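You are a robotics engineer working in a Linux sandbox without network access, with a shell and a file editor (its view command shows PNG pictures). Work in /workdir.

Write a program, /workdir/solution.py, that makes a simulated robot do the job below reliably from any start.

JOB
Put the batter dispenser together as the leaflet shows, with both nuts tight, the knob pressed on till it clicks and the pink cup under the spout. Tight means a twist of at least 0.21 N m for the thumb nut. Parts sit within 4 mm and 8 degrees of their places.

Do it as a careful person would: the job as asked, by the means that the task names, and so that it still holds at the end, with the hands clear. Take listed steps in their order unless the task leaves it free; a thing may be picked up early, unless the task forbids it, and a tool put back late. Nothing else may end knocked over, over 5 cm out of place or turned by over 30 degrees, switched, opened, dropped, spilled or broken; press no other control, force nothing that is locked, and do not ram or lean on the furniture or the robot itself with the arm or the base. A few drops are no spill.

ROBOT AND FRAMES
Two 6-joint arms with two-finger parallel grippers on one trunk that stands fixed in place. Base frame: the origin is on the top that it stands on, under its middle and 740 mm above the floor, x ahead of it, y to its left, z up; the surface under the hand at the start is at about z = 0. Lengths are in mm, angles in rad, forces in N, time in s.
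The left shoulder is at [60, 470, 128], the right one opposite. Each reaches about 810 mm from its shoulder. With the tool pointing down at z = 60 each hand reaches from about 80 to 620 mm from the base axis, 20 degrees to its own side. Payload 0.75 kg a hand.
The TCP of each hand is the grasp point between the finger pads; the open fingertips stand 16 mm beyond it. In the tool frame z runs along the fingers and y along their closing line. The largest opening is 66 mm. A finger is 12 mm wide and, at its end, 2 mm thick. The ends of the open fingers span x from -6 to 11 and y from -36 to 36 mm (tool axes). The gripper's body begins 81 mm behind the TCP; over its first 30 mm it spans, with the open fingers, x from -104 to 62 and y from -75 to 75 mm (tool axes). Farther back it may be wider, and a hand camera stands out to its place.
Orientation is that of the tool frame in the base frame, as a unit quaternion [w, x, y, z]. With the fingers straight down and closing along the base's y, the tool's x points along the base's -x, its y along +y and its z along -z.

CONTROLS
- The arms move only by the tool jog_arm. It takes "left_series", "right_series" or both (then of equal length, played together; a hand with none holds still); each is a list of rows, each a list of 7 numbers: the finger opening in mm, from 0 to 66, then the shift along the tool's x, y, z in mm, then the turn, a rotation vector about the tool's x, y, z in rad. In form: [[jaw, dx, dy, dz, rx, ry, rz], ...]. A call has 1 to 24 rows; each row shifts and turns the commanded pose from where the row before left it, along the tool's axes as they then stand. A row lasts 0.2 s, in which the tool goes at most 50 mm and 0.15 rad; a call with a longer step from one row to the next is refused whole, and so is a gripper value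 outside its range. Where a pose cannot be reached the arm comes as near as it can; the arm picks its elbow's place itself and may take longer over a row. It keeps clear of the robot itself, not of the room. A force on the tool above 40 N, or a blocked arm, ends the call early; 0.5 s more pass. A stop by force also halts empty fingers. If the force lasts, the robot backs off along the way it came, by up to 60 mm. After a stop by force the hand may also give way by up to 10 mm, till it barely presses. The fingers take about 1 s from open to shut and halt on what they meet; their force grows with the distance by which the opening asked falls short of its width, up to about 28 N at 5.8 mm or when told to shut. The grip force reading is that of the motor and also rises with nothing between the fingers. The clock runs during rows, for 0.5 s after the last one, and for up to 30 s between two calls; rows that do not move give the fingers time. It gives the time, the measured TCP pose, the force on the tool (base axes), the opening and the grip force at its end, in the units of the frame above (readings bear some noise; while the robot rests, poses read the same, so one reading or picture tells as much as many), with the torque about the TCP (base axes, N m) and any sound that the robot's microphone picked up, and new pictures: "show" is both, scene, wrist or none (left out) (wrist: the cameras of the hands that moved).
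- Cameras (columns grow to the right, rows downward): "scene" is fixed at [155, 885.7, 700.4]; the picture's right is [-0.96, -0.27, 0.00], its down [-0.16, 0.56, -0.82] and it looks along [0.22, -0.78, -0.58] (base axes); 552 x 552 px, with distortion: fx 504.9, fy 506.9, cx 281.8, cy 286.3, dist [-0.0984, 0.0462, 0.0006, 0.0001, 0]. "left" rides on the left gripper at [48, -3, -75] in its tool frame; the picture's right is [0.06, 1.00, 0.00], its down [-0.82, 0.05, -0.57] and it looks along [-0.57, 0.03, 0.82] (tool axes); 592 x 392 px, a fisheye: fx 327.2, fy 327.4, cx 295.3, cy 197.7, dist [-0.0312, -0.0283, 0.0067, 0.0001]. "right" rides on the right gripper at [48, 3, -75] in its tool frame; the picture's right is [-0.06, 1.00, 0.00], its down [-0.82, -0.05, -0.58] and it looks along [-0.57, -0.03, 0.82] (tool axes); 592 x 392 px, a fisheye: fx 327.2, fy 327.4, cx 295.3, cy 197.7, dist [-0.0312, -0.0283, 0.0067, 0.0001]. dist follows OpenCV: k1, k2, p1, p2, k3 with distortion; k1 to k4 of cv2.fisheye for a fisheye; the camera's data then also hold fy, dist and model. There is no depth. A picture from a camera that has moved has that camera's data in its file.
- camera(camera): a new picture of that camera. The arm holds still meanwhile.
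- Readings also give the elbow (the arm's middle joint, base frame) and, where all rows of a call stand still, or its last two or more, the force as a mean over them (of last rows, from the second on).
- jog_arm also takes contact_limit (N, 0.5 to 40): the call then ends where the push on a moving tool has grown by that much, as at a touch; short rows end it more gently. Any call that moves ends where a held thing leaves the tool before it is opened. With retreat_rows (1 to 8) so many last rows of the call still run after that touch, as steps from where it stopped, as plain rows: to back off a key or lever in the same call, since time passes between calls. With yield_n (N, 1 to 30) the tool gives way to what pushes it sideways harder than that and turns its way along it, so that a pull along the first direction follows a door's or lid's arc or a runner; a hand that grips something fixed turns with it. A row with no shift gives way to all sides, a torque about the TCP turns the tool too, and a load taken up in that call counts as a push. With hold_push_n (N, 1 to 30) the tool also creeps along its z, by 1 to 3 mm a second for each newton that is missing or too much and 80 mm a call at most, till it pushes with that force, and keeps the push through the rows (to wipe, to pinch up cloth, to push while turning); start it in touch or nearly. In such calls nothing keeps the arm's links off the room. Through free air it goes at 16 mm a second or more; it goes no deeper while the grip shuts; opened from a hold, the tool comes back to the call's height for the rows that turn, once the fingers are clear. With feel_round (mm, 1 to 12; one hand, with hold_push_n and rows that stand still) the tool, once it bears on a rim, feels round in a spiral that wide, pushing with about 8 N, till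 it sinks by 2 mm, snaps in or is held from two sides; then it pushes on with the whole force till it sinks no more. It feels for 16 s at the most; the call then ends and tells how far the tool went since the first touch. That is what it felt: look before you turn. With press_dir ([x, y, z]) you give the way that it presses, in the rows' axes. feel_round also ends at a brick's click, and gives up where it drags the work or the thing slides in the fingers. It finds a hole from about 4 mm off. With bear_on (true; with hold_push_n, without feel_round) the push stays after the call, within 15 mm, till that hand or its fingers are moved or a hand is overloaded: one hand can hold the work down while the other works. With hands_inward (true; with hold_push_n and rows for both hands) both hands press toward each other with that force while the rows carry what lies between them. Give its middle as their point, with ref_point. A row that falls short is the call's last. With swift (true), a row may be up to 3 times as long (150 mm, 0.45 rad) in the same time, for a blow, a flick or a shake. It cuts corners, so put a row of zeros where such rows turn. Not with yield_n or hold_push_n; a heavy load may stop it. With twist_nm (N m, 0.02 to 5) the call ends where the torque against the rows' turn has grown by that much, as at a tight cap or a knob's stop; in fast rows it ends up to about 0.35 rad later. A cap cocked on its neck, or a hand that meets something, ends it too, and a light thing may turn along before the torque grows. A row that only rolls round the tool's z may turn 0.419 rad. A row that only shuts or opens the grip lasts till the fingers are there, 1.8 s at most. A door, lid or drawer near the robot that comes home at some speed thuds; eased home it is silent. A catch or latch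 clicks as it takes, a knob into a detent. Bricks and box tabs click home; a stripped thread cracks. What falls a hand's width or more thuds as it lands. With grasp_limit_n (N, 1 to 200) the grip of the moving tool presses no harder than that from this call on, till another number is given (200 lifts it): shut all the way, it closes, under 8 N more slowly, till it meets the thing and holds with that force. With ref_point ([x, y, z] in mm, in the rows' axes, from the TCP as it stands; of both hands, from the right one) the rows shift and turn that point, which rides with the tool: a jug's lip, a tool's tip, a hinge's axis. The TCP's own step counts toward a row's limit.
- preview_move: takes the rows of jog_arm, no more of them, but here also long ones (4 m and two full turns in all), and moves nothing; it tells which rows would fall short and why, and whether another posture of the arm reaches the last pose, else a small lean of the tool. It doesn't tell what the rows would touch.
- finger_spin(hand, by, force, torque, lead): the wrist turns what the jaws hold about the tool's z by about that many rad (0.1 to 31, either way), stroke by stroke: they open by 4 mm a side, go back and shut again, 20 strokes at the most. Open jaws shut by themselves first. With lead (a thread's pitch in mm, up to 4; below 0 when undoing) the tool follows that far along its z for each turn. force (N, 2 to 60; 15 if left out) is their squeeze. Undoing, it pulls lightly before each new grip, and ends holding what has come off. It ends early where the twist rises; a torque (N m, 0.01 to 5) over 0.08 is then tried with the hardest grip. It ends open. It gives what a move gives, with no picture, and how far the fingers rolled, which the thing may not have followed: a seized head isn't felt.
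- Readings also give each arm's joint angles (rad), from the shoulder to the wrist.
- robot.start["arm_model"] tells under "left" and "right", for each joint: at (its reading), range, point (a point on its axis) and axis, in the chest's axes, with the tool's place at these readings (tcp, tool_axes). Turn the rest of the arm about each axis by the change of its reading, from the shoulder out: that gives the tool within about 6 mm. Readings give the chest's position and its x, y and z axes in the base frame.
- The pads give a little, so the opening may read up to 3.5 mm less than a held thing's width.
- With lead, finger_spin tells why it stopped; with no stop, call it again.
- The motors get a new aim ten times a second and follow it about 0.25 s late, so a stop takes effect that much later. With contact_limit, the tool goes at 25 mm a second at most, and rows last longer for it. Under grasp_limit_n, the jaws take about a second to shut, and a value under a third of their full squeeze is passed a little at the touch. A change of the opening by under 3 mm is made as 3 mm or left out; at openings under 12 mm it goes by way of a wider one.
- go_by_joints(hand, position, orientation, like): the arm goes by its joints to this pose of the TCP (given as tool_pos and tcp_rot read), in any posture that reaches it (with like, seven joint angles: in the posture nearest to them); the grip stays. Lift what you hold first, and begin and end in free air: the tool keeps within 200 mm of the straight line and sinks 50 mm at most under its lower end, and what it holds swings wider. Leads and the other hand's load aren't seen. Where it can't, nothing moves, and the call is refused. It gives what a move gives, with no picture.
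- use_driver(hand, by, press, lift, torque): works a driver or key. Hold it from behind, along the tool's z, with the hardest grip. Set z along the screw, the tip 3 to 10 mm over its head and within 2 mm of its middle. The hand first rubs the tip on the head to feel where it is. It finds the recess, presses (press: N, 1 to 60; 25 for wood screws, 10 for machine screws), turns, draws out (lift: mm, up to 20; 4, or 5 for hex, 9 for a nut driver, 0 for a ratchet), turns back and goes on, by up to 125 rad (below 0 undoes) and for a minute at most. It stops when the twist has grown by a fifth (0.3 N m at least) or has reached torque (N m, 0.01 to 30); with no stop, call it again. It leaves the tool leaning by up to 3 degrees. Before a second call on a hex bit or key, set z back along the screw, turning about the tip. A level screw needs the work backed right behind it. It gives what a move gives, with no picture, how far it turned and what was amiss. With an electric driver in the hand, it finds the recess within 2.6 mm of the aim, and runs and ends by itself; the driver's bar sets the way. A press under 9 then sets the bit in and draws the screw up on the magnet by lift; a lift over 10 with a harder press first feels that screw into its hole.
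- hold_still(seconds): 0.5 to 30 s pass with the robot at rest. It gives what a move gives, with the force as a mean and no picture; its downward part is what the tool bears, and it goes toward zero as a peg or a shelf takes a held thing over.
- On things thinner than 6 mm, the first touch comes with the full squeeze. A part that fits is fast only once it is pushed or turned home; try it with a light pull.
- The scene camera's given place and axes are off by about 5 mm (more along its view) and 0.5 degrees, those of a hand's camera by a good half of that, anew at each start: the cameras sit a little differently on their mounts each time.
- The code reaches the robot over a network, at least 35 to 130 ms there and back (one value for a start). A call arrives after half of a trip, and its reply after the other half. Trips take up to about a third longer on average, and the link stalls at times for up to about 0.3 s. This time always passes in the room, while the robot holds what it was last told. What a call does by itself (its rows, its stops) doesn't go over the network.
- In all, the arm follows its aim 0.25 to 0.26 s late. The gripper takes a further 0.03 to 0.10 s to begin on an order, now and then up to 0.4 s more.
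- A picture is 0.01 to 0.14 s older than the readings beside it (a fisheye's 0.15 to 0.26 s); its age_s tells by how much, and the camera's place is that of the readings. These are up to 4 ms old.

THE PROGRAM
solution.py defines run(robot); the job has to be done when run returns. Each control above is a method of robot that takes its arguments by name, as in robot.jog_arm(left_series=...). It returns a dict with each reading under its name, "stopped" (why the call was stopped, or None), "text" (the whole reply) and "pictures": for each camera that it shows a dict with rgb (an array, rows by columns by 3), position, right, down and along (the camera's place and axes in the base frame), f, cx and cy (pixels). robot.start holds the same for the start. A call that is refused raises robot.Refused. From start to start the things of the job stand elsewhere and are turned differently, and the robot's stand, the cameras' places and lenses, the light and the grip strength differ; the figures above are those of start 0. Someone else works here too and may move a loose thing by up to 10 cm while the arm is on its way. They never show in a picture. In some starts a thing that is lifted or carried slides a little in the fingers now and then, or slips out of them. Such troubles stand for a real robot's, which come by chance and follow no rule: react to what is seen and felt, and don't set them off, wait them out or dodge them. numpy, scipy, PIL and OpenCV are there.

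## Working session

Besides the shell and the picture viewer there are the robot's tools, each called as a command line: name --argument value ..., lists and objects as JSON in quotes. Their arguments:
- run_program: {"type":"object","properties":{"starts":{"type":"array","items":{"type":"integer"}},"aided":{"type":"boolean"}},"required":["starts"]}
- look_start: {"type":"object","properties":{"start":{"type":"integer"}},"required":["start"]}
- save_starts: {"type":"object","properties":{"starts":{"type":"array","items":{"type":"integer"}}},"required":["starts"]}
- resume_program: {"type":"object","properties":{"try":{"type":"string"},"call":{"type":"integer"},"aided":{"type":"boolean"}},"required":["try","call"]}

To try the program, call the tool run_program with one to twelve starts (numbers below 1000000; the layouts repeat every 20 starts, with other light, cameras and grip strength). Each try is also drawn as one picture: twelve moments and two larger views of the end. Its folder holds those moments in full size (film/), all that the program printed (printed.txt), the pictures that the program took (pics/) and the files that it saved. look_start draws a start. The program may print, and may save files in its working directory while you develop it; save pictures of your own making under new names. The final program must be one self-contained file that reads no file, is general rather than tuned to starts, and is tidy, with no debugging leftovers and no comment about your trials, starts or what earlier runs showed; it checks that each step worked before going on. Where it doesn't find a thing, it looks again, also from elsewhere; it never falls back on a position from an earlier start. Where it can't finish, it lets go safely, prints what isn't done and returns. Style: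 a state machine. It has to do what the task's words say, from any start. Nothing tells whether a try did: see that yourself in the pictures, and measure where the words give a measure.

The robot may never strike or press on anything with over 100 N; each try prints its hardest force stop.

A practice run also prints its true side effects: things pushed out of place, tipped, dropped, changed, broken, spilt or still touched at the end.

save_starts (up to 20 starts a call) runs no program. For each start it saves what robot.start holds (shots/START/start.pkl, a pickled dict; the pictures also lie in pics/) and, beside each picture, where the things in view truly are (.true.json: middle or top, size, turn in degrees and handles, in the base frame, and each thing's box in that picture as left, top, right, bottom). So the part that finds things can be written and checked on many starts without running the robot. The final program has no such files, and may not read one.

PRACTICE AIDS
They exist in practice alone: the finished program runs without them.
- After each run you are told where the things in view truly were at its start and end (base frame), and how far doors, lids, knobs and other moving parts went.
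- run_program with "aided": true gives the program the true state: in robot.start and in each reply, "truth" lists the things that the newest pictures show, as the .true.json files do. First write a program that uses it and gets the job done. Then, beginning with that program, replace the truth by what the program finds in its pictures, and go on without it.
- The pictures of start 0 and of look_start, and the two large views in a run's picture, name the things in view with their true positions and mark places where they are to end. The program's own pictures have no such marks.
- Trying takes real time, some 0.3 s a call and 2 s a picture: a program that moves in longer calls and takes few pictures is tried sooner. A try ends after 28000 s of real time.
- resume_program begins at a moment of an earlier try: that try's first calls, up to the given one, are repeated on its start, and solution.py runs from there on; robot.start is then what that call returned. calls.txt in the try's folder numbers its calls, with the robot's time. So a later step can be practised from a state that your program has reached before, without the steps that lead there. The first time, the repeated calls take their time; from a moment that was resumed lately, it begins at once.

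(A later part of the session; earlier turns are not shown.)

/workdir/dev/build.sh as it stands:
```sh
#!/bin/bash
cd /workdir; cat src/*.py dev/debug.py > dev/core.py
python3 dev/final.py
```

```bash
cd /workdir; cat src/86_skills.py
```

```text
# ----------------------------------------------------------------------------- skills

# The left hand's places (x, y, heading in degrees) for looking over the board, and over the rest of the table.
LOOKOUTS = ((210, 390, -90), (170, 150, -30), (330, 110, -70), (290, 260, 10), (410, 280, -50), (470, 400, -95))
FURTHER_LOOKOUTS = ((470, 170, -10), (300, 330, 60), (200, 260, -150), (110, 270, -100))
JOINT_FRICTION = 6.0


class Worker:
    """Looks at parts, takes them and sets them down."""

    def __init__(self, robot):
        self.world, self.board = World(), Part("board")
        self.rig, self.finder = Rig(robot, self.world), Finder(self.world, self.board)
        self.planner = Planner(self.rig, self.board)

    def load(self, hand):
        return next((part for part in self.world.parts if part.holder is hand), None)

    def go(self, hand, goal, jaw=None):
        """Travels to a posture, sending the other hand home if it is in the way."""
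        jaw, other = hand.jaw if jaw is None else jaw, self.rig.other(hand)
        route = self.planner.space(hand, max(jaw, hand.opening)).route(hand.joints, goal)
        if route is None and travel(other.joints, other.home) > 40 and goal is not hand.home:
            self.park(other)
            route = self.planner.space(hand, max(jaw, hand.opening)).route(hand.joints, goal)
        if route is None:
            raise Trouble("no free route for the %s hand" % hand.name)
        hand.jaw = jaw
        self.rig.move({hand: route})
        hand.recall_command()

    def reach(self, hand, tool, jaw=None):
        goal = min(hand.postures(tool), key=discomfort, default=None)
        if goal is None:
            raise Trouble("a pose is out of reach")
        self.go(hand, goal, jaw)

    def park(self, *hands):
        for hand in hands:
            if travel(hand.joints, hand.home) > 40:
                self.go(hand, hand.home)

    def look_round(self, lookouts, variant):
        """Pictures of the table, from places that change with the variant."""
        views, swerve = [], turn(Z * 2.4 * variant) @ X * min(variant, 1)
        self.park(*self.rig.hands)
        for hand in self.rig.hands:
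            for x, y, yaw in lookouts:
                tool = pose((x + 30 * swerve[0], (y + 30 * swerve[1]) * hand.side, 290), facing((yaw + 15 * swerve[0]) * hand.side * DEG))
                space = self.planner.space(hand, WIDEST)
                paths = (space.along([shifted(tool, rise * Z)], 25) for rise in (0, 45, 80))
                for path in itertools.islice(filter(None, paths), 1):
                    self.go(hand, path[0], WIDEST)
                    views.append(self.rig.picture(hand))
            self.park(hand)
        return views

    def watch(self, hands, focus, parts, avoid=(), **options):
        """Takes one of the free hands to where it sees the parts well; returns that hand, or None."""
        choices = {hand: self.planner.viewpoint(hand, focus, parts, avoid, **options) for hand in hands}
        hand = max(hands, key=lambda each: choices[each][0])
        if choices[hand][0] > 0:
            self.go(hand, choices[hand][1], WIDEST)
            return hand
        return None

    def close_looks(self, part):
        """Pictures of a part from two sides; where none is free, the hands are cleared and look from farther off."""
        views, near = [], max(140, 2.2 * part.reach)
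        for _ in range(3):
            hand = self.watch(self.rig.hands, part.centre(), [part], [view.eye for view in views], radius=part.reach,
                              distances=(near, near + 45, near + 110), slopes=(20, 32, 45, 60))
            if hand:
                views.append(self.rig.picture(hand))
            else:
                self.park(*self.rig.hands)
                near += 50
            if len(views) == 2:
                break
        return views

    def inspect(self, part):
        """Makes sure from near how a part lies; tells whether it is there."""
        views = self.close_looks(part)
        found = bool(views) and self.finder.refind(views, part)
        if found:
            saved, support = self.world.snapshot(), self.world.support(views, part)[0]
            self.level(part)
            self.world.fit(views, [part])
            log("   levelled %.2f -> %.2f" % (support, self.world.support(views, part)[0]))
            if self.world.support(views, part)[0] < support - 0.2:
                self.world.restore(saved, views)
            debug_views(self, views, [part])
        return found

    def seek(self, views, part):
        """Looks from near at the places that have the colour of a part which the views did not make out."""
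        for _, spot in self.finder.spots(views, part, 2):
            if part.frame is None:
                self.world.put(part, resting(part, spot + Z * self.finder.floor(spot)), spread(5, 5, 0.1))
                if not self.inspect(part):
                    self.world.lose(part)

    def level(self, part):
        """A part that stands nearly on end on one floor stands quite on end."""
        up = np.sign(part.frame[2, 2])
        foot = place(part.frame, part.skin[up * part.skin[:, 2] < (up * part.skin[:, 2]).min() + 1])
        if part.name == "stand":
            if lean(part.frame) < 2 * DEG:
                self.world.put(part, levelled(part.frame), spread(2, 0.2, 0.0007, 0.01))
        elif part.name in SMALL and abs(part.frame[2, 2]) > np.cos(12 * DEG) and abs(self.finder.floor(foot) - foot[:, 2].mean()).max() < 4:
            spot = np.r_[part.centre()[:2], self.finder.floor(foot).max()]
            self.world.put(part, resting(part, spot, np.diag([1, up, up])), spread(1, 0.5, 0.002))
        elif part.name != "yoke":
            self.world.put(part, righted(part.frame), spread(1, 1, 0.01))

    def follow(self, views, parts, near, far=None):
        """Refits parts of which the first may have moved a little, or else by more; returns its support, 0 if it is not seen."""
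        fits = []
        for doubt, searches in ((near, (5,)), (far, (24, 4))):
            if doubt is not None and max([support for support, _ in fits], default=0) < CLEARLY_SEEN:
                saved = self.world.snapshot()
                self.world.loosen(parts[0], doubt)
                self.world.fit(views, parts, searches=searches)
                support, count = self.world.support(views, parts[0])
                log("   follow", parts[0].name, searches[0], round(support, 2), count, np.array([100 * self.world.support([v], p)[0] for p in parts for v in views]).round())
                debug_views(self, views, parts)
                if support > parts[0].least_support() and count > 12:
                    fits.append((support - 0.002 * searches[0], self.world.snapshot()))
                self.world.restore(saved, views)
        if not fits:
            return 0.0
        support, snapshot = max(fits, key=lambda fit: fit[0])
        self.world.restore(snapshot, views)
        return support

    def look(self, hands):
        return [self.rig.picture(hand) for hand in hands]

    def grips(self, hand, part):
        return max(part.grip.width - 6, 0.8) < hand.opening < part.grip.width + 4

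    def close_in(self, part, hand, hold):
        """Brings the open fingers round a part, looking at it on the way."""
        rig = self.rig
        self.reach(hand, backed(part.frame @ hold, APPROACH), gape(part.grip))
        for distance in (22, 5):
            before = part.centre()
            seen = self.follow(self.look([hand]), [part], spread(1, 0.3, 0.003, 0.005), spread(8, 0.5, 0.005, 0.05))
            if not seen or norm(part.centre() - before) > 7:
                raise Trouble("the %s is not where it was" % part.name)
            tool = part.frame @ hold
            rig.settle(hand, backed(tool, max(distance, min(norm(hand.now()[:3, 3] - tool[:3, 3]) - 8, 35))), tolerance=1.5, tries=4)
            rig.glide(hand, backed(tool, distance))
        if rig.settle(hand, tool, part.grip.depth * Z) > 4:
            raise Trouble("the fingers do not get round the %s" % part.name)

    def grasp(self, part, hand, hold):
        self.park(self.rig.other(hand))
        self.close_in(part, hand, hold)
        self.rig.set_jaws([hand], 0, part.grip.force)
        log("   grip opening %.1f" % hand.opening)
        if not self.grips(hand, part):
            raise Trouble("the fingers missed the %s" % part.name)
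        frame = inverse(hand.now()) @ part.frame
        self.world.put(part, shifted(frame, -Y * (frame @ hold)[1, 3]), spread(0.5, 0.5, 0.01, 0.01), hand)

    def follow_load(self, part, eyes, others=()):
        """Refits a held part, and the things near it, from new pictures."""
        views = self.look(eyes)
        if part.name == "spring":
            self.finder.find_coils(views[0], part, 0.05)
        if not self.grips(part.holder, part) or not self.follow(views, [part, *others], spread(1, 1, 0.03, 0.01), spread(4, 4, 0.15, 0.05)):
            raise Trouble("the %s has slipped" % part.name)
        log("   in hand", describe(part.frame))
        return views

    def refind_load(self, part):
        """Looks with both hands how a part now sits in the fingers; tells whether they see it."""
        hand, before = part.holder, part.frame
        at, pads = hand.now() @ before, place(hand.now(), part.grip.depth * Z)
        eye = self.watch([self.rig.other(hand)], place(at, part.middle), [part], [place(hand.now(), hand.mount[:3, 3])], radius=part.reach)
        views = self.look(filter(None, (hand, eye)))
        if part.name == "spring" and any(self.finder.find_coils(views[0], part, tilt) > 0.62 for tilt in (0.05, 0.25, 0.25)):
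            return True
        turns = [hand.now()[:3, 1] * angle for angle in range(-60, 61, 12)] + [hand.now()[:3, 0] * angle for angle in (-22, -11, 11, 22)]
        guesses = [(-0.002 * norm(vector), turned(at, turn(vector * DEG), pads)) for vector in turns]
        found = self.finder.choose(views, part, guesses, (24, 8, 4))
        self.world.put(part, inverse(hand.now()) @ part.frame if found else before, spread(1, 1, 0.02, 0.02), hand)
        return bool(found)

    def let_go(self, hand, opening):
        """Opens the fingers and draws them back."""
        part = self.load(hand)
        if part:
            self.world.put(part, hand.now() @ part.frame, spread(1, 1, 0.02, 0.01))
        self.rig.set_jaws([hand], opening)
        self.withdraw(hand)

    def retreat(self, hand, shifts, stride):
        """Makes the first of some short moves that ends with room round the hand, or else the roomiest."""
        space, gaps = self.planner.space(hand), []
        for shift in shifts:
            joints = hand.posture_near(shifted(hand.now(), shift), hand.joints, margin=0.05)
            gaps.append(min(space.gap(joints), 4) if joints is not None and abs(joints - hand.joints).max() < 1 else -np.inf)
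        if max(gaps) > -np.inf:
            self.rig.glide(hand, shifted(hand.now(), shifts[np.argmax(gaps)]), stride)

    def withdraw(self, hand):
        self.retreat(hand, [-share * APPROACH * hand.now()[:3, 2] for share in (1, 0.75, 0.55)], 10)

    def rise(self, hand, height):
        self.retreat(hand, [share * height * Z for share in (1, 0.7, 0.4)], 15)

    def lower(self, part, mouth, seat, guided=0.0, enough=-2.5, hardest=12.0):
        """Lowers a held part from mouth toward seat till it bears, or till its height over the seat is small enough.
        Below the height guided, the part is left to find its own way sideways."""
        hand, last = part.holder, -np.inf
        foot, span = part.frame[:3, 3], max(mouth[2, 3] - seat[2, 3], 1.0)
        for _ in range(40):
            here, push = place(hand.now(), foot), max(-hand.strain(foot)[2], hand.force[2] - JOINT_FRICTION)
            height = here[2] - seat[2, 3]
            log("     lower h %.1f push %.1f off" % (height, push), (here - blend(seat, mouth, np.clip(height / span, 0, 1))[:3, 3])[:2], hand.force)
            if height < enough or push > 1.45 * hardest or (push > min(hardest, 3.5 if height < 2 else 7) and last - height < 0.7):
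                break
            step = min(3.5 if height > span - 3 else np.clip((height - 3) / 2, 3, 14), max(1.2 * hardest - max(push, 0), 1.5))
            at = blend(seat, mouth, np.clip((height - step) / span, 0, 1))
            at[2, 3], last = here[2] - step, height
            if height < guided:
                at[:2, 3] += np.clip(here - at[:3, 3], -1.5, 1.5)[:2]
            self.rig.move({hand: [hand.correction(at @ inverse(part.frame), foot, 0.05, 0.9)]}, 10, free=False)

    def stand_on_board(self, part, rest):
        """Sets a held part down in a resting pose."""
        hand = part.holder
        self.reach(hand, shifted(rest, LIFT * Z) @ inverse(part.frame))
        self.follow([self.rig.picture(hand)], [part, self.board], spread(1, 1, 0.03, 0.01), spread(4, 4, 0.15, 0.05))
        self.rig.glide(hand, shifted(rest, 9 * Z) @ inverse(part.frame))
        self.rig.settle(hand, shifted(rest, 5 * Z) @ inverse(part.frame), part.frame[:3, 3], 1.5, 0.03, 5)
        self.lower(part, shifted(rest, 5 * Z), rest)
        self.let_go(hand, release_gape(part.grip))

    def carry(self, stand, frames, holds):
        """Takes the stand through its poses, a post in each hand. Where a shoulder cannot keep it lifted, that end is dragged."""
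        rig, last = self.rig, stand.frame
        for hand, hold in holds.items():
            self.close_in(stand, hand, hold)
        rig.set_jaws(rig.hands, 0)
        if not all(self.grips(hand, stand) for hand in rig.hands):
            raise Trouble("the fingers missed the posts")
        holds = {hand: inverse(stand.frame) @ hand.now() for hand in rig.hands}
        unloaded = {hand: hand.drift.copy() for hand in rig.hands}
        try:
            rig.move({hand: hand.path_through([shifted(hand.now(), TAKE_UP * Z)]) for hand in rig.hands}, 9)
            for frame, height in [(frame, CARRIED) for frame in (frames[0], *frames)] + [(frames[-1], -5)]:
                tools = {hand: frame @ inverse(last) @ hand.now() for hand in rig.hands}
                for hand, tool in tools.items():
                    tool[2, 3] = min((frame @ holds[hand])[2, 3] + height, hand.now()[2, 3] + hand.spare_lift())
                rig.move({hand: hand.path_through([tool]) for hand, tool in tools.items()}, 7)
                last, misses = frame, np.array([(hand.now() - frame @ hold)[:3, 3] for hand, hold in holds.items()])
                log("   slide", describe(last), insets(self.board, last), misses.ravel(), [hand.force for hand in rig.hands], np.array([(hand.command-hand.joints)[1]*1e3 for hand in rig.hands]))
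                self.world.put(stand, shifted(frame, misses.mean(0) * [1, 1, 0]), spread(4, 1, 0.005, 0.03))
                if norm(misses[:, :2]).max() > 18:
                    raise Trouble("the stand does not come along")
        finally:
            for hand in rig.hands:
                hand.drift = unloaded[hand]
            rig.relax(*rig.hands)
        log("   carried", [((hand.now() - last @ hold)[:3, 3], hand.force, hand.opening) for hand, hold in holds.items()])
        rig.set_jaws(rig.hands, gape(stand.grip))
        for hand in rig.hands:
            self.withdraw(hand)
```

```bash
cd /workdir; cat src/90_job.py
```

```text
# -------------------------------------------------------------------------------- the job

# A part meets its guide with its foot at mouth, and ends with it at seat on its base. It has to be
# lined up to within play; once it is less than caught above its seat, the guide keeps it on its way.
Step = collections.namedtuple("Step", "label name guide mouth base seat play caught")
STEPS = (
    Step("the cup in the ring", "cup", "stand", (0, 0, 34), "stand", (0, 0, 26), 0.7, 4),
    Step("the yoke on the posts", "yoke", "stand", (0, 0, STUD_TOP), "stand", (0, 0, POST_TOP), 0.5, 18),
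    Step("the first nut tight", "nut", "stand", (POST_SPAN, 0, STUD_TOP), "stand", (POST_SPAN, 0, 168), 0.6, 10),
    Step("the second nut tight", "nut", "stand", (-POST_SPAN, 0, STUD_TOP), "stand", (-POST_SPAN, 0, 168), 0.6, 10),
    Step("the funnel in the yoke", "funnel", "yoke", (0, 0, 12), "yoke", (0, 0, YOKE_THICKNESS - FLANGE), 4, 22),
    Step("the rod in the funnel", "rod", "funnel", (0, 0, FUNNEL_TOP), "funnel", (0, 0, 0.5), 2.5, 20),
    Step("the spring over the rod", "spring", "rod", (0, 0, ROD_TOP), "rod", (0, 0, COLLAR_TOP), 0.8, 70),
    Step("the lid on the funnel", "lid", "rod", (0, 0, ROD_TOP), "funnel", (0, 0, FUNNEL_TOP - LID_SKIRT), 0.6, 12),
    Step("the knob pressed on", "knob", "rod", (0, 0, ROD_TOP), "rod", (0, 0, ROD_TOP - 10), 0.6, 6),
)
RELEASE_HEIGHT, FUNNEL_SHOULDER = dict(nut=7.0, spring=22.0), 17.0
# At what height, or else at what push, the lowering of a part ends. Yoke and spring would turn in the pads under a firm push.
LOWERING = dict(nut=(-2.5, 12), knob=(-2.5, 12), yoke=(9, 4), spring=(1, 5))
THREAD_PITCH, LIGHT_GRIP, TIGHT, TWIST_AIM, PAD_MIDDLE = 1.25, 8, 0.21, 0.31, 2.0
SEARCH_ORDER = ("stand", "leaflet", "lid", "yoke", "funnel", "cup", "knob", "rod", "nut", "nut", "spring")
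WORKPLACE, PATIENCE = np.array([300.0, 0, 0]), 10


class Job(Worker):
    """The state machine: each state is a method that returns the next state."""

    def __init__(self, robot):
        super().__init__(robot)
        self.stock = [Part(name) for name in SEARCH_ORDER]
        self.named = {part.name: part for part in self.stock}
        self.stand, self.mounted = self.named["stand"], {}
        self.step = self.part = self.plan = self.rest = self.origin = self.taken_from = self.passage = None
        self.counts, self.eyes, self.stand_ready, self.at_guide = collections.Counter(), [], False, False
        self.idle_twists, self.nut_bears, self.clicks_before = {hand: [0.05] for hand in self.rig.hands}, False, 0

    def advance(self, state):
        try:
            return state()
        except Exception as trouble:
            print("Trouble in %s: %s" % (state.__name__, trouble))
            log("TROUBLE", trouble, "" if isinstance(trouble, Trouble) else "BUG " + __import__("traceback").format_exc())
            if state == self.give_up:
                return self.report
            return self.recover if self.count("troubles") <= PATIENCE else self.give_up

    def count(self, what):
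        """Counts one more of something within the present step."""
        self.counts[what, len(self.mounted)] += 1
        return self.counts[what, len(self.mounted)]

    def mouth(self):
        guide, seat = self.named[self.step.guide].frame, self.seat()
        return pose(place(guide, self.step.mouth), swing(seat[:3, 2], guide[:3, 2]) @ seat[:3, :3])

    def seat(self, step=None):
        step = step or self.step
        return self.named[step.base].frame @ pose(step.seat)

    def built(self):
        return [self.stand] + list(self.mounted.values())

    def mates(self):
        names = (self.step.guide, self.step.base) + ("yoke",) * (self.step.name in ("nut", "rod")) + ("lid",) * (self.step.name == "knob")
        return [self.named[name] for name in dict.fromkeys(names)]

    def seating(self, step, part):
        """How far a part lies beside and above its seat, and how far it leans."""
        off = inverse(self.seat(step)) @ part.pose_at(self.rig.postures())
        askew = abs(np.arcsin(off[1, 0])) * POST_SPAN if part.name == "yoke" else 0
        return norm(off[:2, 3]) + askew, off[2, 3], lean(off)

    def seated(self, step, part):
        beside, above, tilt = self.seating(step, part)
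        return beside < 3.5 and abs(above) < 3 and tilt < 7 * DEG

    def caught(self):
        beside, above, tilt = self.seating(self.step, self.part)
        return beside < max(4.5, 2 * self.step.play) and -4 < above < self.step.caught and tilt < 10 * DEG

    def put_on_seat(self, step, part, height=0.0):
        self.world.attach(part, self.named[step.base], pose(step.seat + height * Z), spread(0.4, 0.25, 0.002, 0.003))

    def shake_assembly(self, slide):
        """Allows for a slide of the stand, and for the play of the parts on it."""
        self.world.loosen_together(self.built(), spread(slide, 0, 0, slide / 150))
        for part in self.mounted.values():
            self.world.loosen_together([part], spread(0.1, 0.03, 0.005 * (part.name == "rod")))

    # ---- finding things

    def survey(self):
        """Looks over the table for all that is unknown or no longer in its place."""
        lost = self.board.frame is not None and any(part.frame is None for part in self.stock)
        views = self.look_round(LOOKOUTS + FURTHER_LOOKOUTS * lost, self.count("surveys") - 1)
        if not self.finder.find_board(views):
            raise Trouble("the board is not in sight")
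        if self.stand.frame is not None:
            self.shake_assembly(3)
        if self.stand.frame is None or not self.follow(views, self.built() + [self.board], spread(0, 0, 0), spread(6, 0, 0, 0.05)):
            self.find_assembly(views)
        for part in self.stock:
            if part not in self.built() and (part.frame is None or self.world.support(views, part)[0] < SEEN):
                self.finder.find(views, part)
        if self.part and self.part.frame is None:
            self.finder.find_propped(views, self.part, self.seat())
        for part in self.stock:
            if part.frame is None and part.grip:
                self.seek(views, part)
        return self.next_step

    def find_assembly(self, views):
        """Finds the stand anew, and the mounted parts with it."""
        for part in self.built():
            self.world.lose(part)
        if not self.finder.find(views, self.stand):
            raise Trouble("the stand is not in sight")
        self.level(self.stand)
        self.stand_ready = self.stand_ready and bool(self.mounted)
        for _ in range(2):
            for step, part in self.mounted.items():
                self.put_on_seat(step, part)
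            self.world.fit(views, self.built())
            if STEPS[2] not in self.mounted or self.world.support(views, self.mounted[STEPS[2]])[0] > 0.35:
                break
            self.world.put(self.stand, self.stand.frame @ self.stand.spins()[1], spread(1, 0.2, 0.001, 0.005))

    def next_step(self):
        self.step = next((step for step in STEPS if step not in self.mounted), None)
        if self.step is None:
            return self.review
        if not self.stand_ready:
            return self.ready_stand
        if self.at_guide:
            return self.search_guide
        loose = [part for part in self.stock if part.name == self.step.name and part not in self.mounted.values()]
        part = min([part for part in loose if part.frame is not None], default=None,
                   key=lambda part: norm(part.centre() - self.mouth()[:3, 3]))
        self.part = part or loose[0]
        if part is None or not self.inspect(part):
            raise Trouble("the %s is not in sight" % self.step.name)
        return self.assess

    def search_guide(self):
        """Looks whether a part that was lost sight of at its guide has stayed there. A nut that is seen elsewhere may be the other one."""
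        part, views, guesses = self.part, [], [(0, shifted(self.seat(), height * Z)) for height in range(0, 21, 4)]
        if part.frame is not None and not self.caught():
            views = self.close_looks(part)
            if views and self.finder.refind(views, part):
                guesses.append((-1 * (part.name == "nut"), part.frame))
        self.put_on_seat(self.step, part, 3)
        views += self.close_looks(part)
        self.shake_assembly(2)
        self.world.fit(views, self.mates(), searches=(5,))
        guesses += [(-0.1, frame) for _, frame in self.finder.poses_at(views, part, self.seat()[:3, 3])]
        if not self.finder.choose(views, part, guesses, (4,)):
            raise Trouble("the %s is not in sight" % part.name)
        self.at_guide = self.seating(self.step, part)[0] < 15 and self.seating(self.step, part)[1] > -15
        return self.assess if self.at_guide else self.next_step

    def assess(self):
        if self.step.name == "nut" and self.caught():
            return self.return_to_nut
        if self.seated(self.step, self.part) and (self.step.name != "knob" or self.rig.clicks > self.clicks_before):
            return self.step_done
        return self.choose_grasp

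    # ---- the stand

    def ready_stand(self):
        """Sees to it that the stand is level, with all feet on the board, and within reach of both hands."""
        if not self.inspect(self.stand):
            raise Trouble("the stand is not where it was")
        log("stand", describe(self.stand.frame), "reach %.0f" % out_of_reach(self.rig, self.stand.frame))
        frame = self.stand.frame
        fine = out_of_reach(self.rig, frame) < 5 and lean(frame) < 2 * DEG and insets(self.board, frame).min() > 0
        passage = None if fine or self.count("stand plans") > 9 else stand_passage(self.planner, self.stand)
        if passage is None:
            self.stand_ready = True
            return self.next_step
        self.passage, holds, in_way = passage
        log("site", describe(self.passage[-1]), len(self.passage), [part.name for part in in_way])
        if in_way:
            self.part = in_way[0]
            return self.clear_site
        self.park(*self.rig.hands)
        self.carry(self.stand, self.passage, holds)
        return self.survey

    def clear_site(self):
        part, planner = self.part, self.planner
        if not self.inspect(part):
            raise Trouble("the %s is not where it was" % part.name)
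        keep_off = list(place_each(self.passage, self.stand.skin[::3]))
        found = planner.relay(part, planner.picks(part, part.frame, ANY_PITCH), part.centre(), np.any, keep_off)
        if found is None:
            raise Trouble("there is no way to move the %s" % part.name)
        self.plan, self.rest = found
        return self.pick

    # ---- fetching a part

    def mounting_plan(self, picks):
        return self.planner.transfer(self.part, picks, self.mouth(), shifted(self.seat(), RELEASE_HEIGHT.get(self.step.name, 0) * Z))

    def direct_plan(self, at):
        plan = self.mounting_plan(self.planner.picks(self.part, at))
        return plan and (plan, None)

    def stand_up_plan(self, at):
        if self.part.name not in SMALL:
            return None
        return self.planner.relay(self.part, self.planner.picks(self.part, at, ANY_PITCH), WORKPLACE, self.direct_plan)

    def lay_down_plan(self, at):
        if self.part.name not in LYING or (self.part.name in SMALL and lean(at) < 50 * DEG):
            return None
        picks = self.planner.picks(self.part, at, ANY_PITCH)
        return self.planner.lay_down(self.part, picks, WORKPLACE, self.stand_up_plan if self.part.name == "nut" else self.direct_plan)

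    def choose_grasp(self):
        """Plans to mount the part, or else to set it down where it can be taken better. Repeated troubles make it vary the grasp."""
        part, self.planner.whim = self.part, 0.4 * np.clip(self.counts["troubles", len(self.mounted)] - 1, 0, 3)
        for way in (self.direct_plan, self.stand_up_plan, self.lay_down_plan):
            found = [(*plan, at) for at in ends(part, part.frame) for plan in [way(at)] if plan]
            if found:
                self.plan, self.rest, at = min(found, key=lambda option: option[0].cost)
                if at is not part.frame:
                    self.world.put(part, at, spread(1, 1, 0.01))
                log("plan", self.plan.hand.name, "%.2f" % self.plan.cost, "pitch %.0f" % (angle_between(self.plan.hold[:3, 2], -Z) / DEG), None if self.rest is None else self.rest[:3, 3])
                return self.pick
        self.world.lose(part)
        raise Trouble("there is no way to take the %s" % part.name)

    def pick(self):
        part, hand = self.part, self.plan.hand
        part.grip, self.origin, self.taken_from = self.plan.grip, part.frame, part.frame @ self.plan.hold
        self.grasp(part, hand, self.plan.hold)
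        if part.name == "knob" and self.stand_ready and self.caught():
            self.eyes = [hand]
            return self.press
        self.rise(hand, LIFT)
        self.follow_load(part, [hand])
        return self.approach if self.rest is None else self.put_by

    def put_by(self):
        self.stand_on_board(self.part, self.rest @ self.plan.spin)
        self.at_guide = False
        if self.count("relays") > 8:
            raise Trouble("the %s does not stay as it is put" % self.part.name)
        return self.next_step

    # ---- putting it in its place

    def watch_load(self, slide=0.7):
        self.shake_assembly(slide)
        views = self.follow_load(self.part, self.eyes, self.mates())
        sights = [self.world.support([view], mate) for mate in self.mates() for view in views]
        if not any(support > SEEN and count > 25 for support, count in sights):
            self.rest = self.origin
            raise Trouble("the stand is not where it was")

    def hover(self, frame, tolerance):
        part = self.part
        self.rig.settle(part.holder, frame @ self.plan.spin @ inverse(part.frame), part.frame[:3, 3], tolerance, 0.02 * tolerance, 10)
        log("   lined up", describe(inverse(frame @ self.plan.spin) @ part.holder.now() @ part.frame))

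    def approach(self):
        """Brings the part right over its guide, under the eyes of both hands; each new try aims a little aside."""
        part, hand, tries, self.at_guide = self.part, self.plan.hand, self.count("approaches") - 1, True
        self.reach(hand, shifted(self.mouth() @ self.plan.spin, HOVER * Z) @ inverse(part.frame))
        eye = self.watch([self.rig.other(hand)], self.mouth()[:3, 3] + 8 * Z, [part] + self.mates(),
                         [place(hand.now(), hand.mount[:3, 3])], radius=max(part.reach, 25))
        self.eyes, aside = [hand] + [eye] * bool(eye), turn(Z * 2.4 * tries) @ X * 1.2 * (tries > 1)
        for height in (7.0, 2.0) if self.step.play < 2 else (5.0,):
            self.watch_load()
            self.hover(shifted(self.mouth(), height * Z + aside), self.step.play * (1 + (height > 6)))
        return self.insert

    def insert(self):
        step, part, hand = self.step, self.part, self.plan.hand
        mouth, end = self.mouth(), shifted(self.seat(), RELEASE_HEIGHT.get(step.name, 0) * Z)
        mouth[:2, 3] = place(hand.now(), part.frame[:3, 3])[:2]
        guided = 0 if step.name == "spring" else step.caught - RELEASE_HEIGHT.get(step.name, 0)
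        if step.name == "funnel":
            mouth = shifted(end, (FUNNEL_SHOULDER + 2) * Z)
            self.rig.glide(hand, shifted(mouth, 6 * Z) @ self.plan.spin @ inverse(part.frame), 10)
            self.watch_load()
            self.hover(shifted(self.seat(), (FUNNEL_SHOULDER + 3) * Z), 0.5)
        self.lower(part, mouth @ self.plan.spin, end @ self.plan.spin, guided, *LOWERING.get(step.name, (1,)))
        if step.name in ("nut", "lid", "knob") and self.seating(step, part)[1] > self.mouth()[2, 3] - self.seat()[2, 3] - 3:
            self.rig.push(hand, 5, 6, feel_round=3)
            if step.name == "lid":
                self.lower(part, self.mouth() @ self.plan.spin, end @ self.plan.spin, guided, 1)
        self.watch_load(2)
        log("   seating", np.array(self.seating(step, part)) / [1, 1, DEG])
        if not self.caught():
            raise Trouble("the %s does not go on" % part.name)
        return {"nut": self.start_nut, "knob": self.press}.get(step.name, self.release)

    def release(self):
        self.let_go(self.plan.hand, release_gape(self.part.grip))
        return self.check

    def seen_on_seat(self, views, step, part, others):
        self.put_on_seat(step, part)
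        self.world.loosen_together([part], spread(0, 0, 0.02 * (part.name == "rod")))
        seen = self.follow(views, [part] + others, spread(0.5, 0.3, 0.003, 0.003), spread(4, 5, 0.1, 0.05))
        log("check", part.name, round(seen, 2), np.array(self.seating(step, part)) / [1, 1, DEG])
        return seen and self.seated(step, part)

    def check(self):
        """Makes sure that the part has ended on its seat."""
        step, part, views = self.step, self.part, self.look(self.eyes)
        self.shake_assembly(1.5)
        truth_line(self, part.name, "stand")
        if not self.seen_on_seat(views, step, part, self.mates()):
            raise Trouble("the %s is not seen on its seat" % part.name)
        return self.step_done

    def step_done(self):
        self.mounted[self.step], self.clicks_before, self.at_guide = self.part, self.rig.clicks, False
        if self.part.name != "rod":
            self.put_on_seat(self.step, self.part)
        return self.next_step

    # ---- the nuts

    def start_nut(self):
        """Frees the room for the first stroke, which is made with the nut held fast and bearing on its stud."""
        hand = self.plan.hand
        self.park(self.rig.other(hand))
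        self.eyes, self.nut_bears, at = [hand], False, hand.now() @ self.part.frame
        self.lower(self.part, shifted(at, 10 * Z), at, 10, -6)
        self.put_on_seat(self.step, self.part, RELEASE_HEIGHT["nut"])
        return self.stroke

    def return_to_nut(self):
        """Takes up a nut that is on its stud already."""
        picks = self.planner.picks(self.part, self.part.frame)
        if not picks:
            raise Trouble("there is no way to take the nut")
        self.plan, hand, self.at_guide = picks[0], picks[0].hand, True
        self.park(self.rig.other(hand))
        self.close_in(self.part, hand, self.plan.hold)
        self.eyes, self.nut_bears = [hand], False
        return self.regrip

    def roll_room(self, hand, sense):
        """How far the hand can roll round the nut in this sense."""
        space, step = self.planner.space(hand, release_gape(self.part.grip), [self.part]), -np.eye(6)[5] * hand.side * sense
        least = min(space.gap(hand.joints) - 0.5, 0)
        return next(angle for angle in np.arange(0, 7, 0.1) for joints in [hand.joints + (angle + 0.1) * step]
                    if joints[5] * step[5] > 2.85 or space.gap(joints) < (least if angle < 0.5 else 0))

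    def nut_height(self):
        return max(self.seating(self.step, self.part)[1], 0)

    def twist(self, hand):
        """The twist on the nut: the reading, less what the wrist needs to turn freely."""
        return hand.twist - max(np.median(self.idle_twists[hand]), 0.03)

    def stroke(self):
        """Runs the nut down with a grip so light that it slips when the nut bears; then the twist rises, or the hand rolls aside."""
        hand, height = self.plan.hand, self.nut_height()
        room = self.roll_room(hand, 1)
        while room > 0.05 and not self.nut_bears:
            angle, before = min(room, max((height - 2) / THREAD_PITCH * 2 * np.pi, 0.7 if height > 1 else 0.35)), hand.now()
            self.rig.roll(hand, angle)
            room, height = room - angle, height - THREAD_PITCH * angle / (2 * np.pi)
            self.put_on_seat(self.step, self.part, max(height, 0))
            log("   stroke %.2f twist %.2f height %.1f" % (angle, hand.twist, height), hand.force, (hand.now() - before)[:3, 3], local(hand.now(), self.seat()[:3, 3]), hand.opening)
            if height > 1.5:
                self.idle_twists[hand].append(hand.twist)
            else:
                self.nut_bears = self.twist(hand) > 0.08 or norm((hand.now() - before)[:2, 3]) > 2 or height < -0.6
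        return self.regrip

    def nut_hold(self):
        """The tool's pose round the nut on its stud, at the roll that it has now."""
        axis, now = self.seat(), self.plan.hand.now()
        return pose(place(axis, (self.nut_height() + 22) * Z), swing(now[:3, 2], -axis[:3, 2]) @ now[:3, :3])

    def regrip(self):
        """Opens, rolls back and centres the fingers on the nut again."""
        part, hand, rig = self.part, self.plan.hand, self.rig
        if self.count("regrips") % 24 == 0:
            raise Trouble("the nut does not run down")
        rig.set_jaws([hand], release_gape(part.grip))
        if norm((hand.now() - self.nut_hold())[:3, 3]) > 3.5:
            rig.settle(hand, shifted(self.nut_hold(), 2 * Z), 10 * Z, 2, 0.06, 4)
        room, views = self.roll_room(hand, -1), []
        for _ in range(2):
            rig.roll(hand, -room / 2)
            views.append(rig.picture(hand))
        height = self.nut_height()
        self.shake_assembly(2)
        self.world.loosen(hand, 8 * hand.UNREST)
        self.put_on_seat(self.step, part, height)
        if not self.follow(views, self.mates() + [part], spread(0, 0, 0)) or self.world.support(views, part)[0] < 0.35:
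            raise Trouble("the nut is not seen on its stud")
        log("   nut", describe(inverse(self.seat()) @ part.frame), "hand", describe(inverse(self.nut_hold()) @ hand.now()), "stand", self.stand.frame[:3, 3])
        rig.settle(hand, self.nut_hold() @ pose(-PAD_MIDDLE * X * self.nut_bears), 10 * Z, 0.6)
        rig.relax(hand)
        rig.set_jaws([hand], 0, part.grip.force if self.nut_bears else LIGHT_GRIP)
        if not self.grips(hand, part):
            raise Trouble("the fingers missed the nut")
        return self.tighten if self.nut_bears else self.stroke

    def tighten(self):
        """Turns on with the full grip, in small steps, till the twist stays high; the grip is renewed once the fingers stray."""
        hand, twists, start = self.plan.hand, [0.1], self.plan.hand.now()
        room = self.roll_room(hand, 1)
        while room > 0.15 and len(twists) < 30 and norm((hand.now() - start)[:2, 3]) < 3.5:
            angle = 0.04 if twists[-1] > 0.08 else 0.12
            self.rig.roll(hand, angle)
            room -= angle
            twists.append(self.twist(hand))
            log("     twist %.2f" % twists[-1], hand.force, local(hand.now(), self.seat()[:3, 3]), hand.opening)
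            if np.mean(twists[-3:]) > TWIST_AIM or np.mean(twists[-15:]) > 1.2 * TIGHT:
                log("   twists", np.round(100 * np.array(twists)))
                return self.release
        log("   twists", np.round(100 * np.array(twists)))
        self.nut_bears = np.mean(twists[-3:]) > 0.08
        return self.regrip

    # ---- the knob

    def press(self):
        for force in (18, 24, 30, 30):
            if self.rig.clicks == self.clicks_before:
                self.rig.push(self.plan.hand, force, 24)
                log("   press", force, self.rig.clicks, np.array(self.seating(self.step, self.part)))
        if self.rig.clicks == self.clicks_before:
            raise Trouble("the knob does not click")
        return self.release

    # ---- trouble, and the end

    def recover(self):
        """Frees the hands, or gets a part that is still held ready for another try."""
        for hand in self.rig.hands:
            part = self.load(hand)
            if part and not self.grips(hand, part):
                self.world.lose(part)
            elif part and not (self.stand_ready and part.name in ("nut", "knob") and self.caught()):
                self.rise(hand, 25)
                return self.try_again if self.refind_load(part) and self.rest is None else self.put_down
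            if hand.jaw < WIDEST or self.planner.space(hand, WIDEST).gap(hand.joints) < 15:
                self.let_go(hand, hand.jaw or hand.last_gape)
        return self.survey

    def as_held(self):
        return [Plan(0, self.part.holder, self.part.grip, inverse(self.part.frame))]

    def try_again(self):
        """Plans anew for the part as it now sits in the fingers; after some tries, or if it sits badly, it is taken afresh."""
        plan = self.count("retries") % 4 and self.mounting_plan(self.as_held())
        if not plan:
            return self.put_down
        self.plan = plan
        return self.approach

    def put_down(self):
        """Puts a held part back where it came from, or on a free place, or else with the hand where it took it."""
        part, planner, held = self.part, self.planner, self.as_held()
        plan = planner.putting_by(part, held, self.origin)
        plan, rest = (plan, self.origin) if plan else planner.relay(part, held, place(part.holder.now(), 0 * Z), np.any) or (None, None)
        if plan is None:
            plan, rest = held[0], self.taken_from @ part.frame
            rest[2, 3] += max(place(self.origin, part.skin)[:, 2].min() - place(rest, part.skin)[:, 2].min(), 0)
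        self.stand_on_board(part, rest @ plan.spin)
        self.at_guide = False
        return self.survey

    def review(self):
        """Looks whether the parts that lie loose in the dispenser are still in place."""
        if self.count("reviews") < 3:
            for step in (STEPS[0], STEPS[7]):
                part = self.mounted[step]
                views = self.close_looks(part)
                self.shake_assembly(1.5)
                if views and not self.seen_on_seat(views, step, part, [self.named[step.base]]):
                    del self.mounted[step]
                    return self.next_step
        return self.finish

    def give_up(self):
        for hand in self.rig.hands:
            if self.load(hand) and self.grips(hand, self.load(hand)):
                self.put_down()
            elif hand.jaw == 0:
                self.let_go(hand, hand.last_gape)
        return self.finish

    def finish(self):
        self.park(*self.rig.hands)
        return self.report

    def report(self):
        missing = [step.label for step in STEPS if step not in self.mounted]
        print("Not done: " + ", ".join(missing) if missing else "The dispenser is put together.")


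def run(robot):
    job = Job(robot)
    state = job.survey
    while state:
        state = job.advance(state)
```

```bash
cd /workdir; sed -i 's/\[0\] < support - 0.2:/[0] < support - 0.3:/' src/86_skills.py; bash dev/build.sh; cp final.py solution.py; export OMP_NUM_THREADS=1; (time python3 dev/dry.py all) 2>&1 | tail -50
```

```text
unused []
undefined set()
2581 lines; longest 152
0 0 43s ok relays ['second'] 
1 0 46s ok relays ['cup', 'cup'] carry
3 0 31s ok relays ['first'] carry
2 0 34s ok relays ['cup', 'first'] carry
5 0 35s ok relays ['second'] 
4 0 50s ok relays ['cup', 'second'] carry
6 0 35s ok relays ['second'] carry
7 0 43s ok relays ['second', 'knob'] carry
8 0 57s ok relays ['cup', 'cup', 'second'] carry
9 0 44s ok relays ['cup', 'first'] carry
11 0 23s BAD no free route for the right hand in pick at the second nut tight: [177.7 180.5   0. ] [0. 0. 0.] deg relays [] 
10 0 48s ok relays ['cup', 'second', 'funnel'] carry
12 0 36s ok relays ['cup', 'second'] carry
14 0 37s ok relays ['second'] 
13 0 63s ok relays ['cup', 'cup', 'first', 'second'] carry
15 0 37s ok relays ['second'] carry
16 0 34s ok relays ['first'] carry
18 0 33s ok relays ['second'] carry
17 0 38s ok relays ['cup', 'first'] carry
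19 0 58s ok relays ['second'] carry

real	7m20.867s
user	13m30.607s
sys	0m0.694s
```

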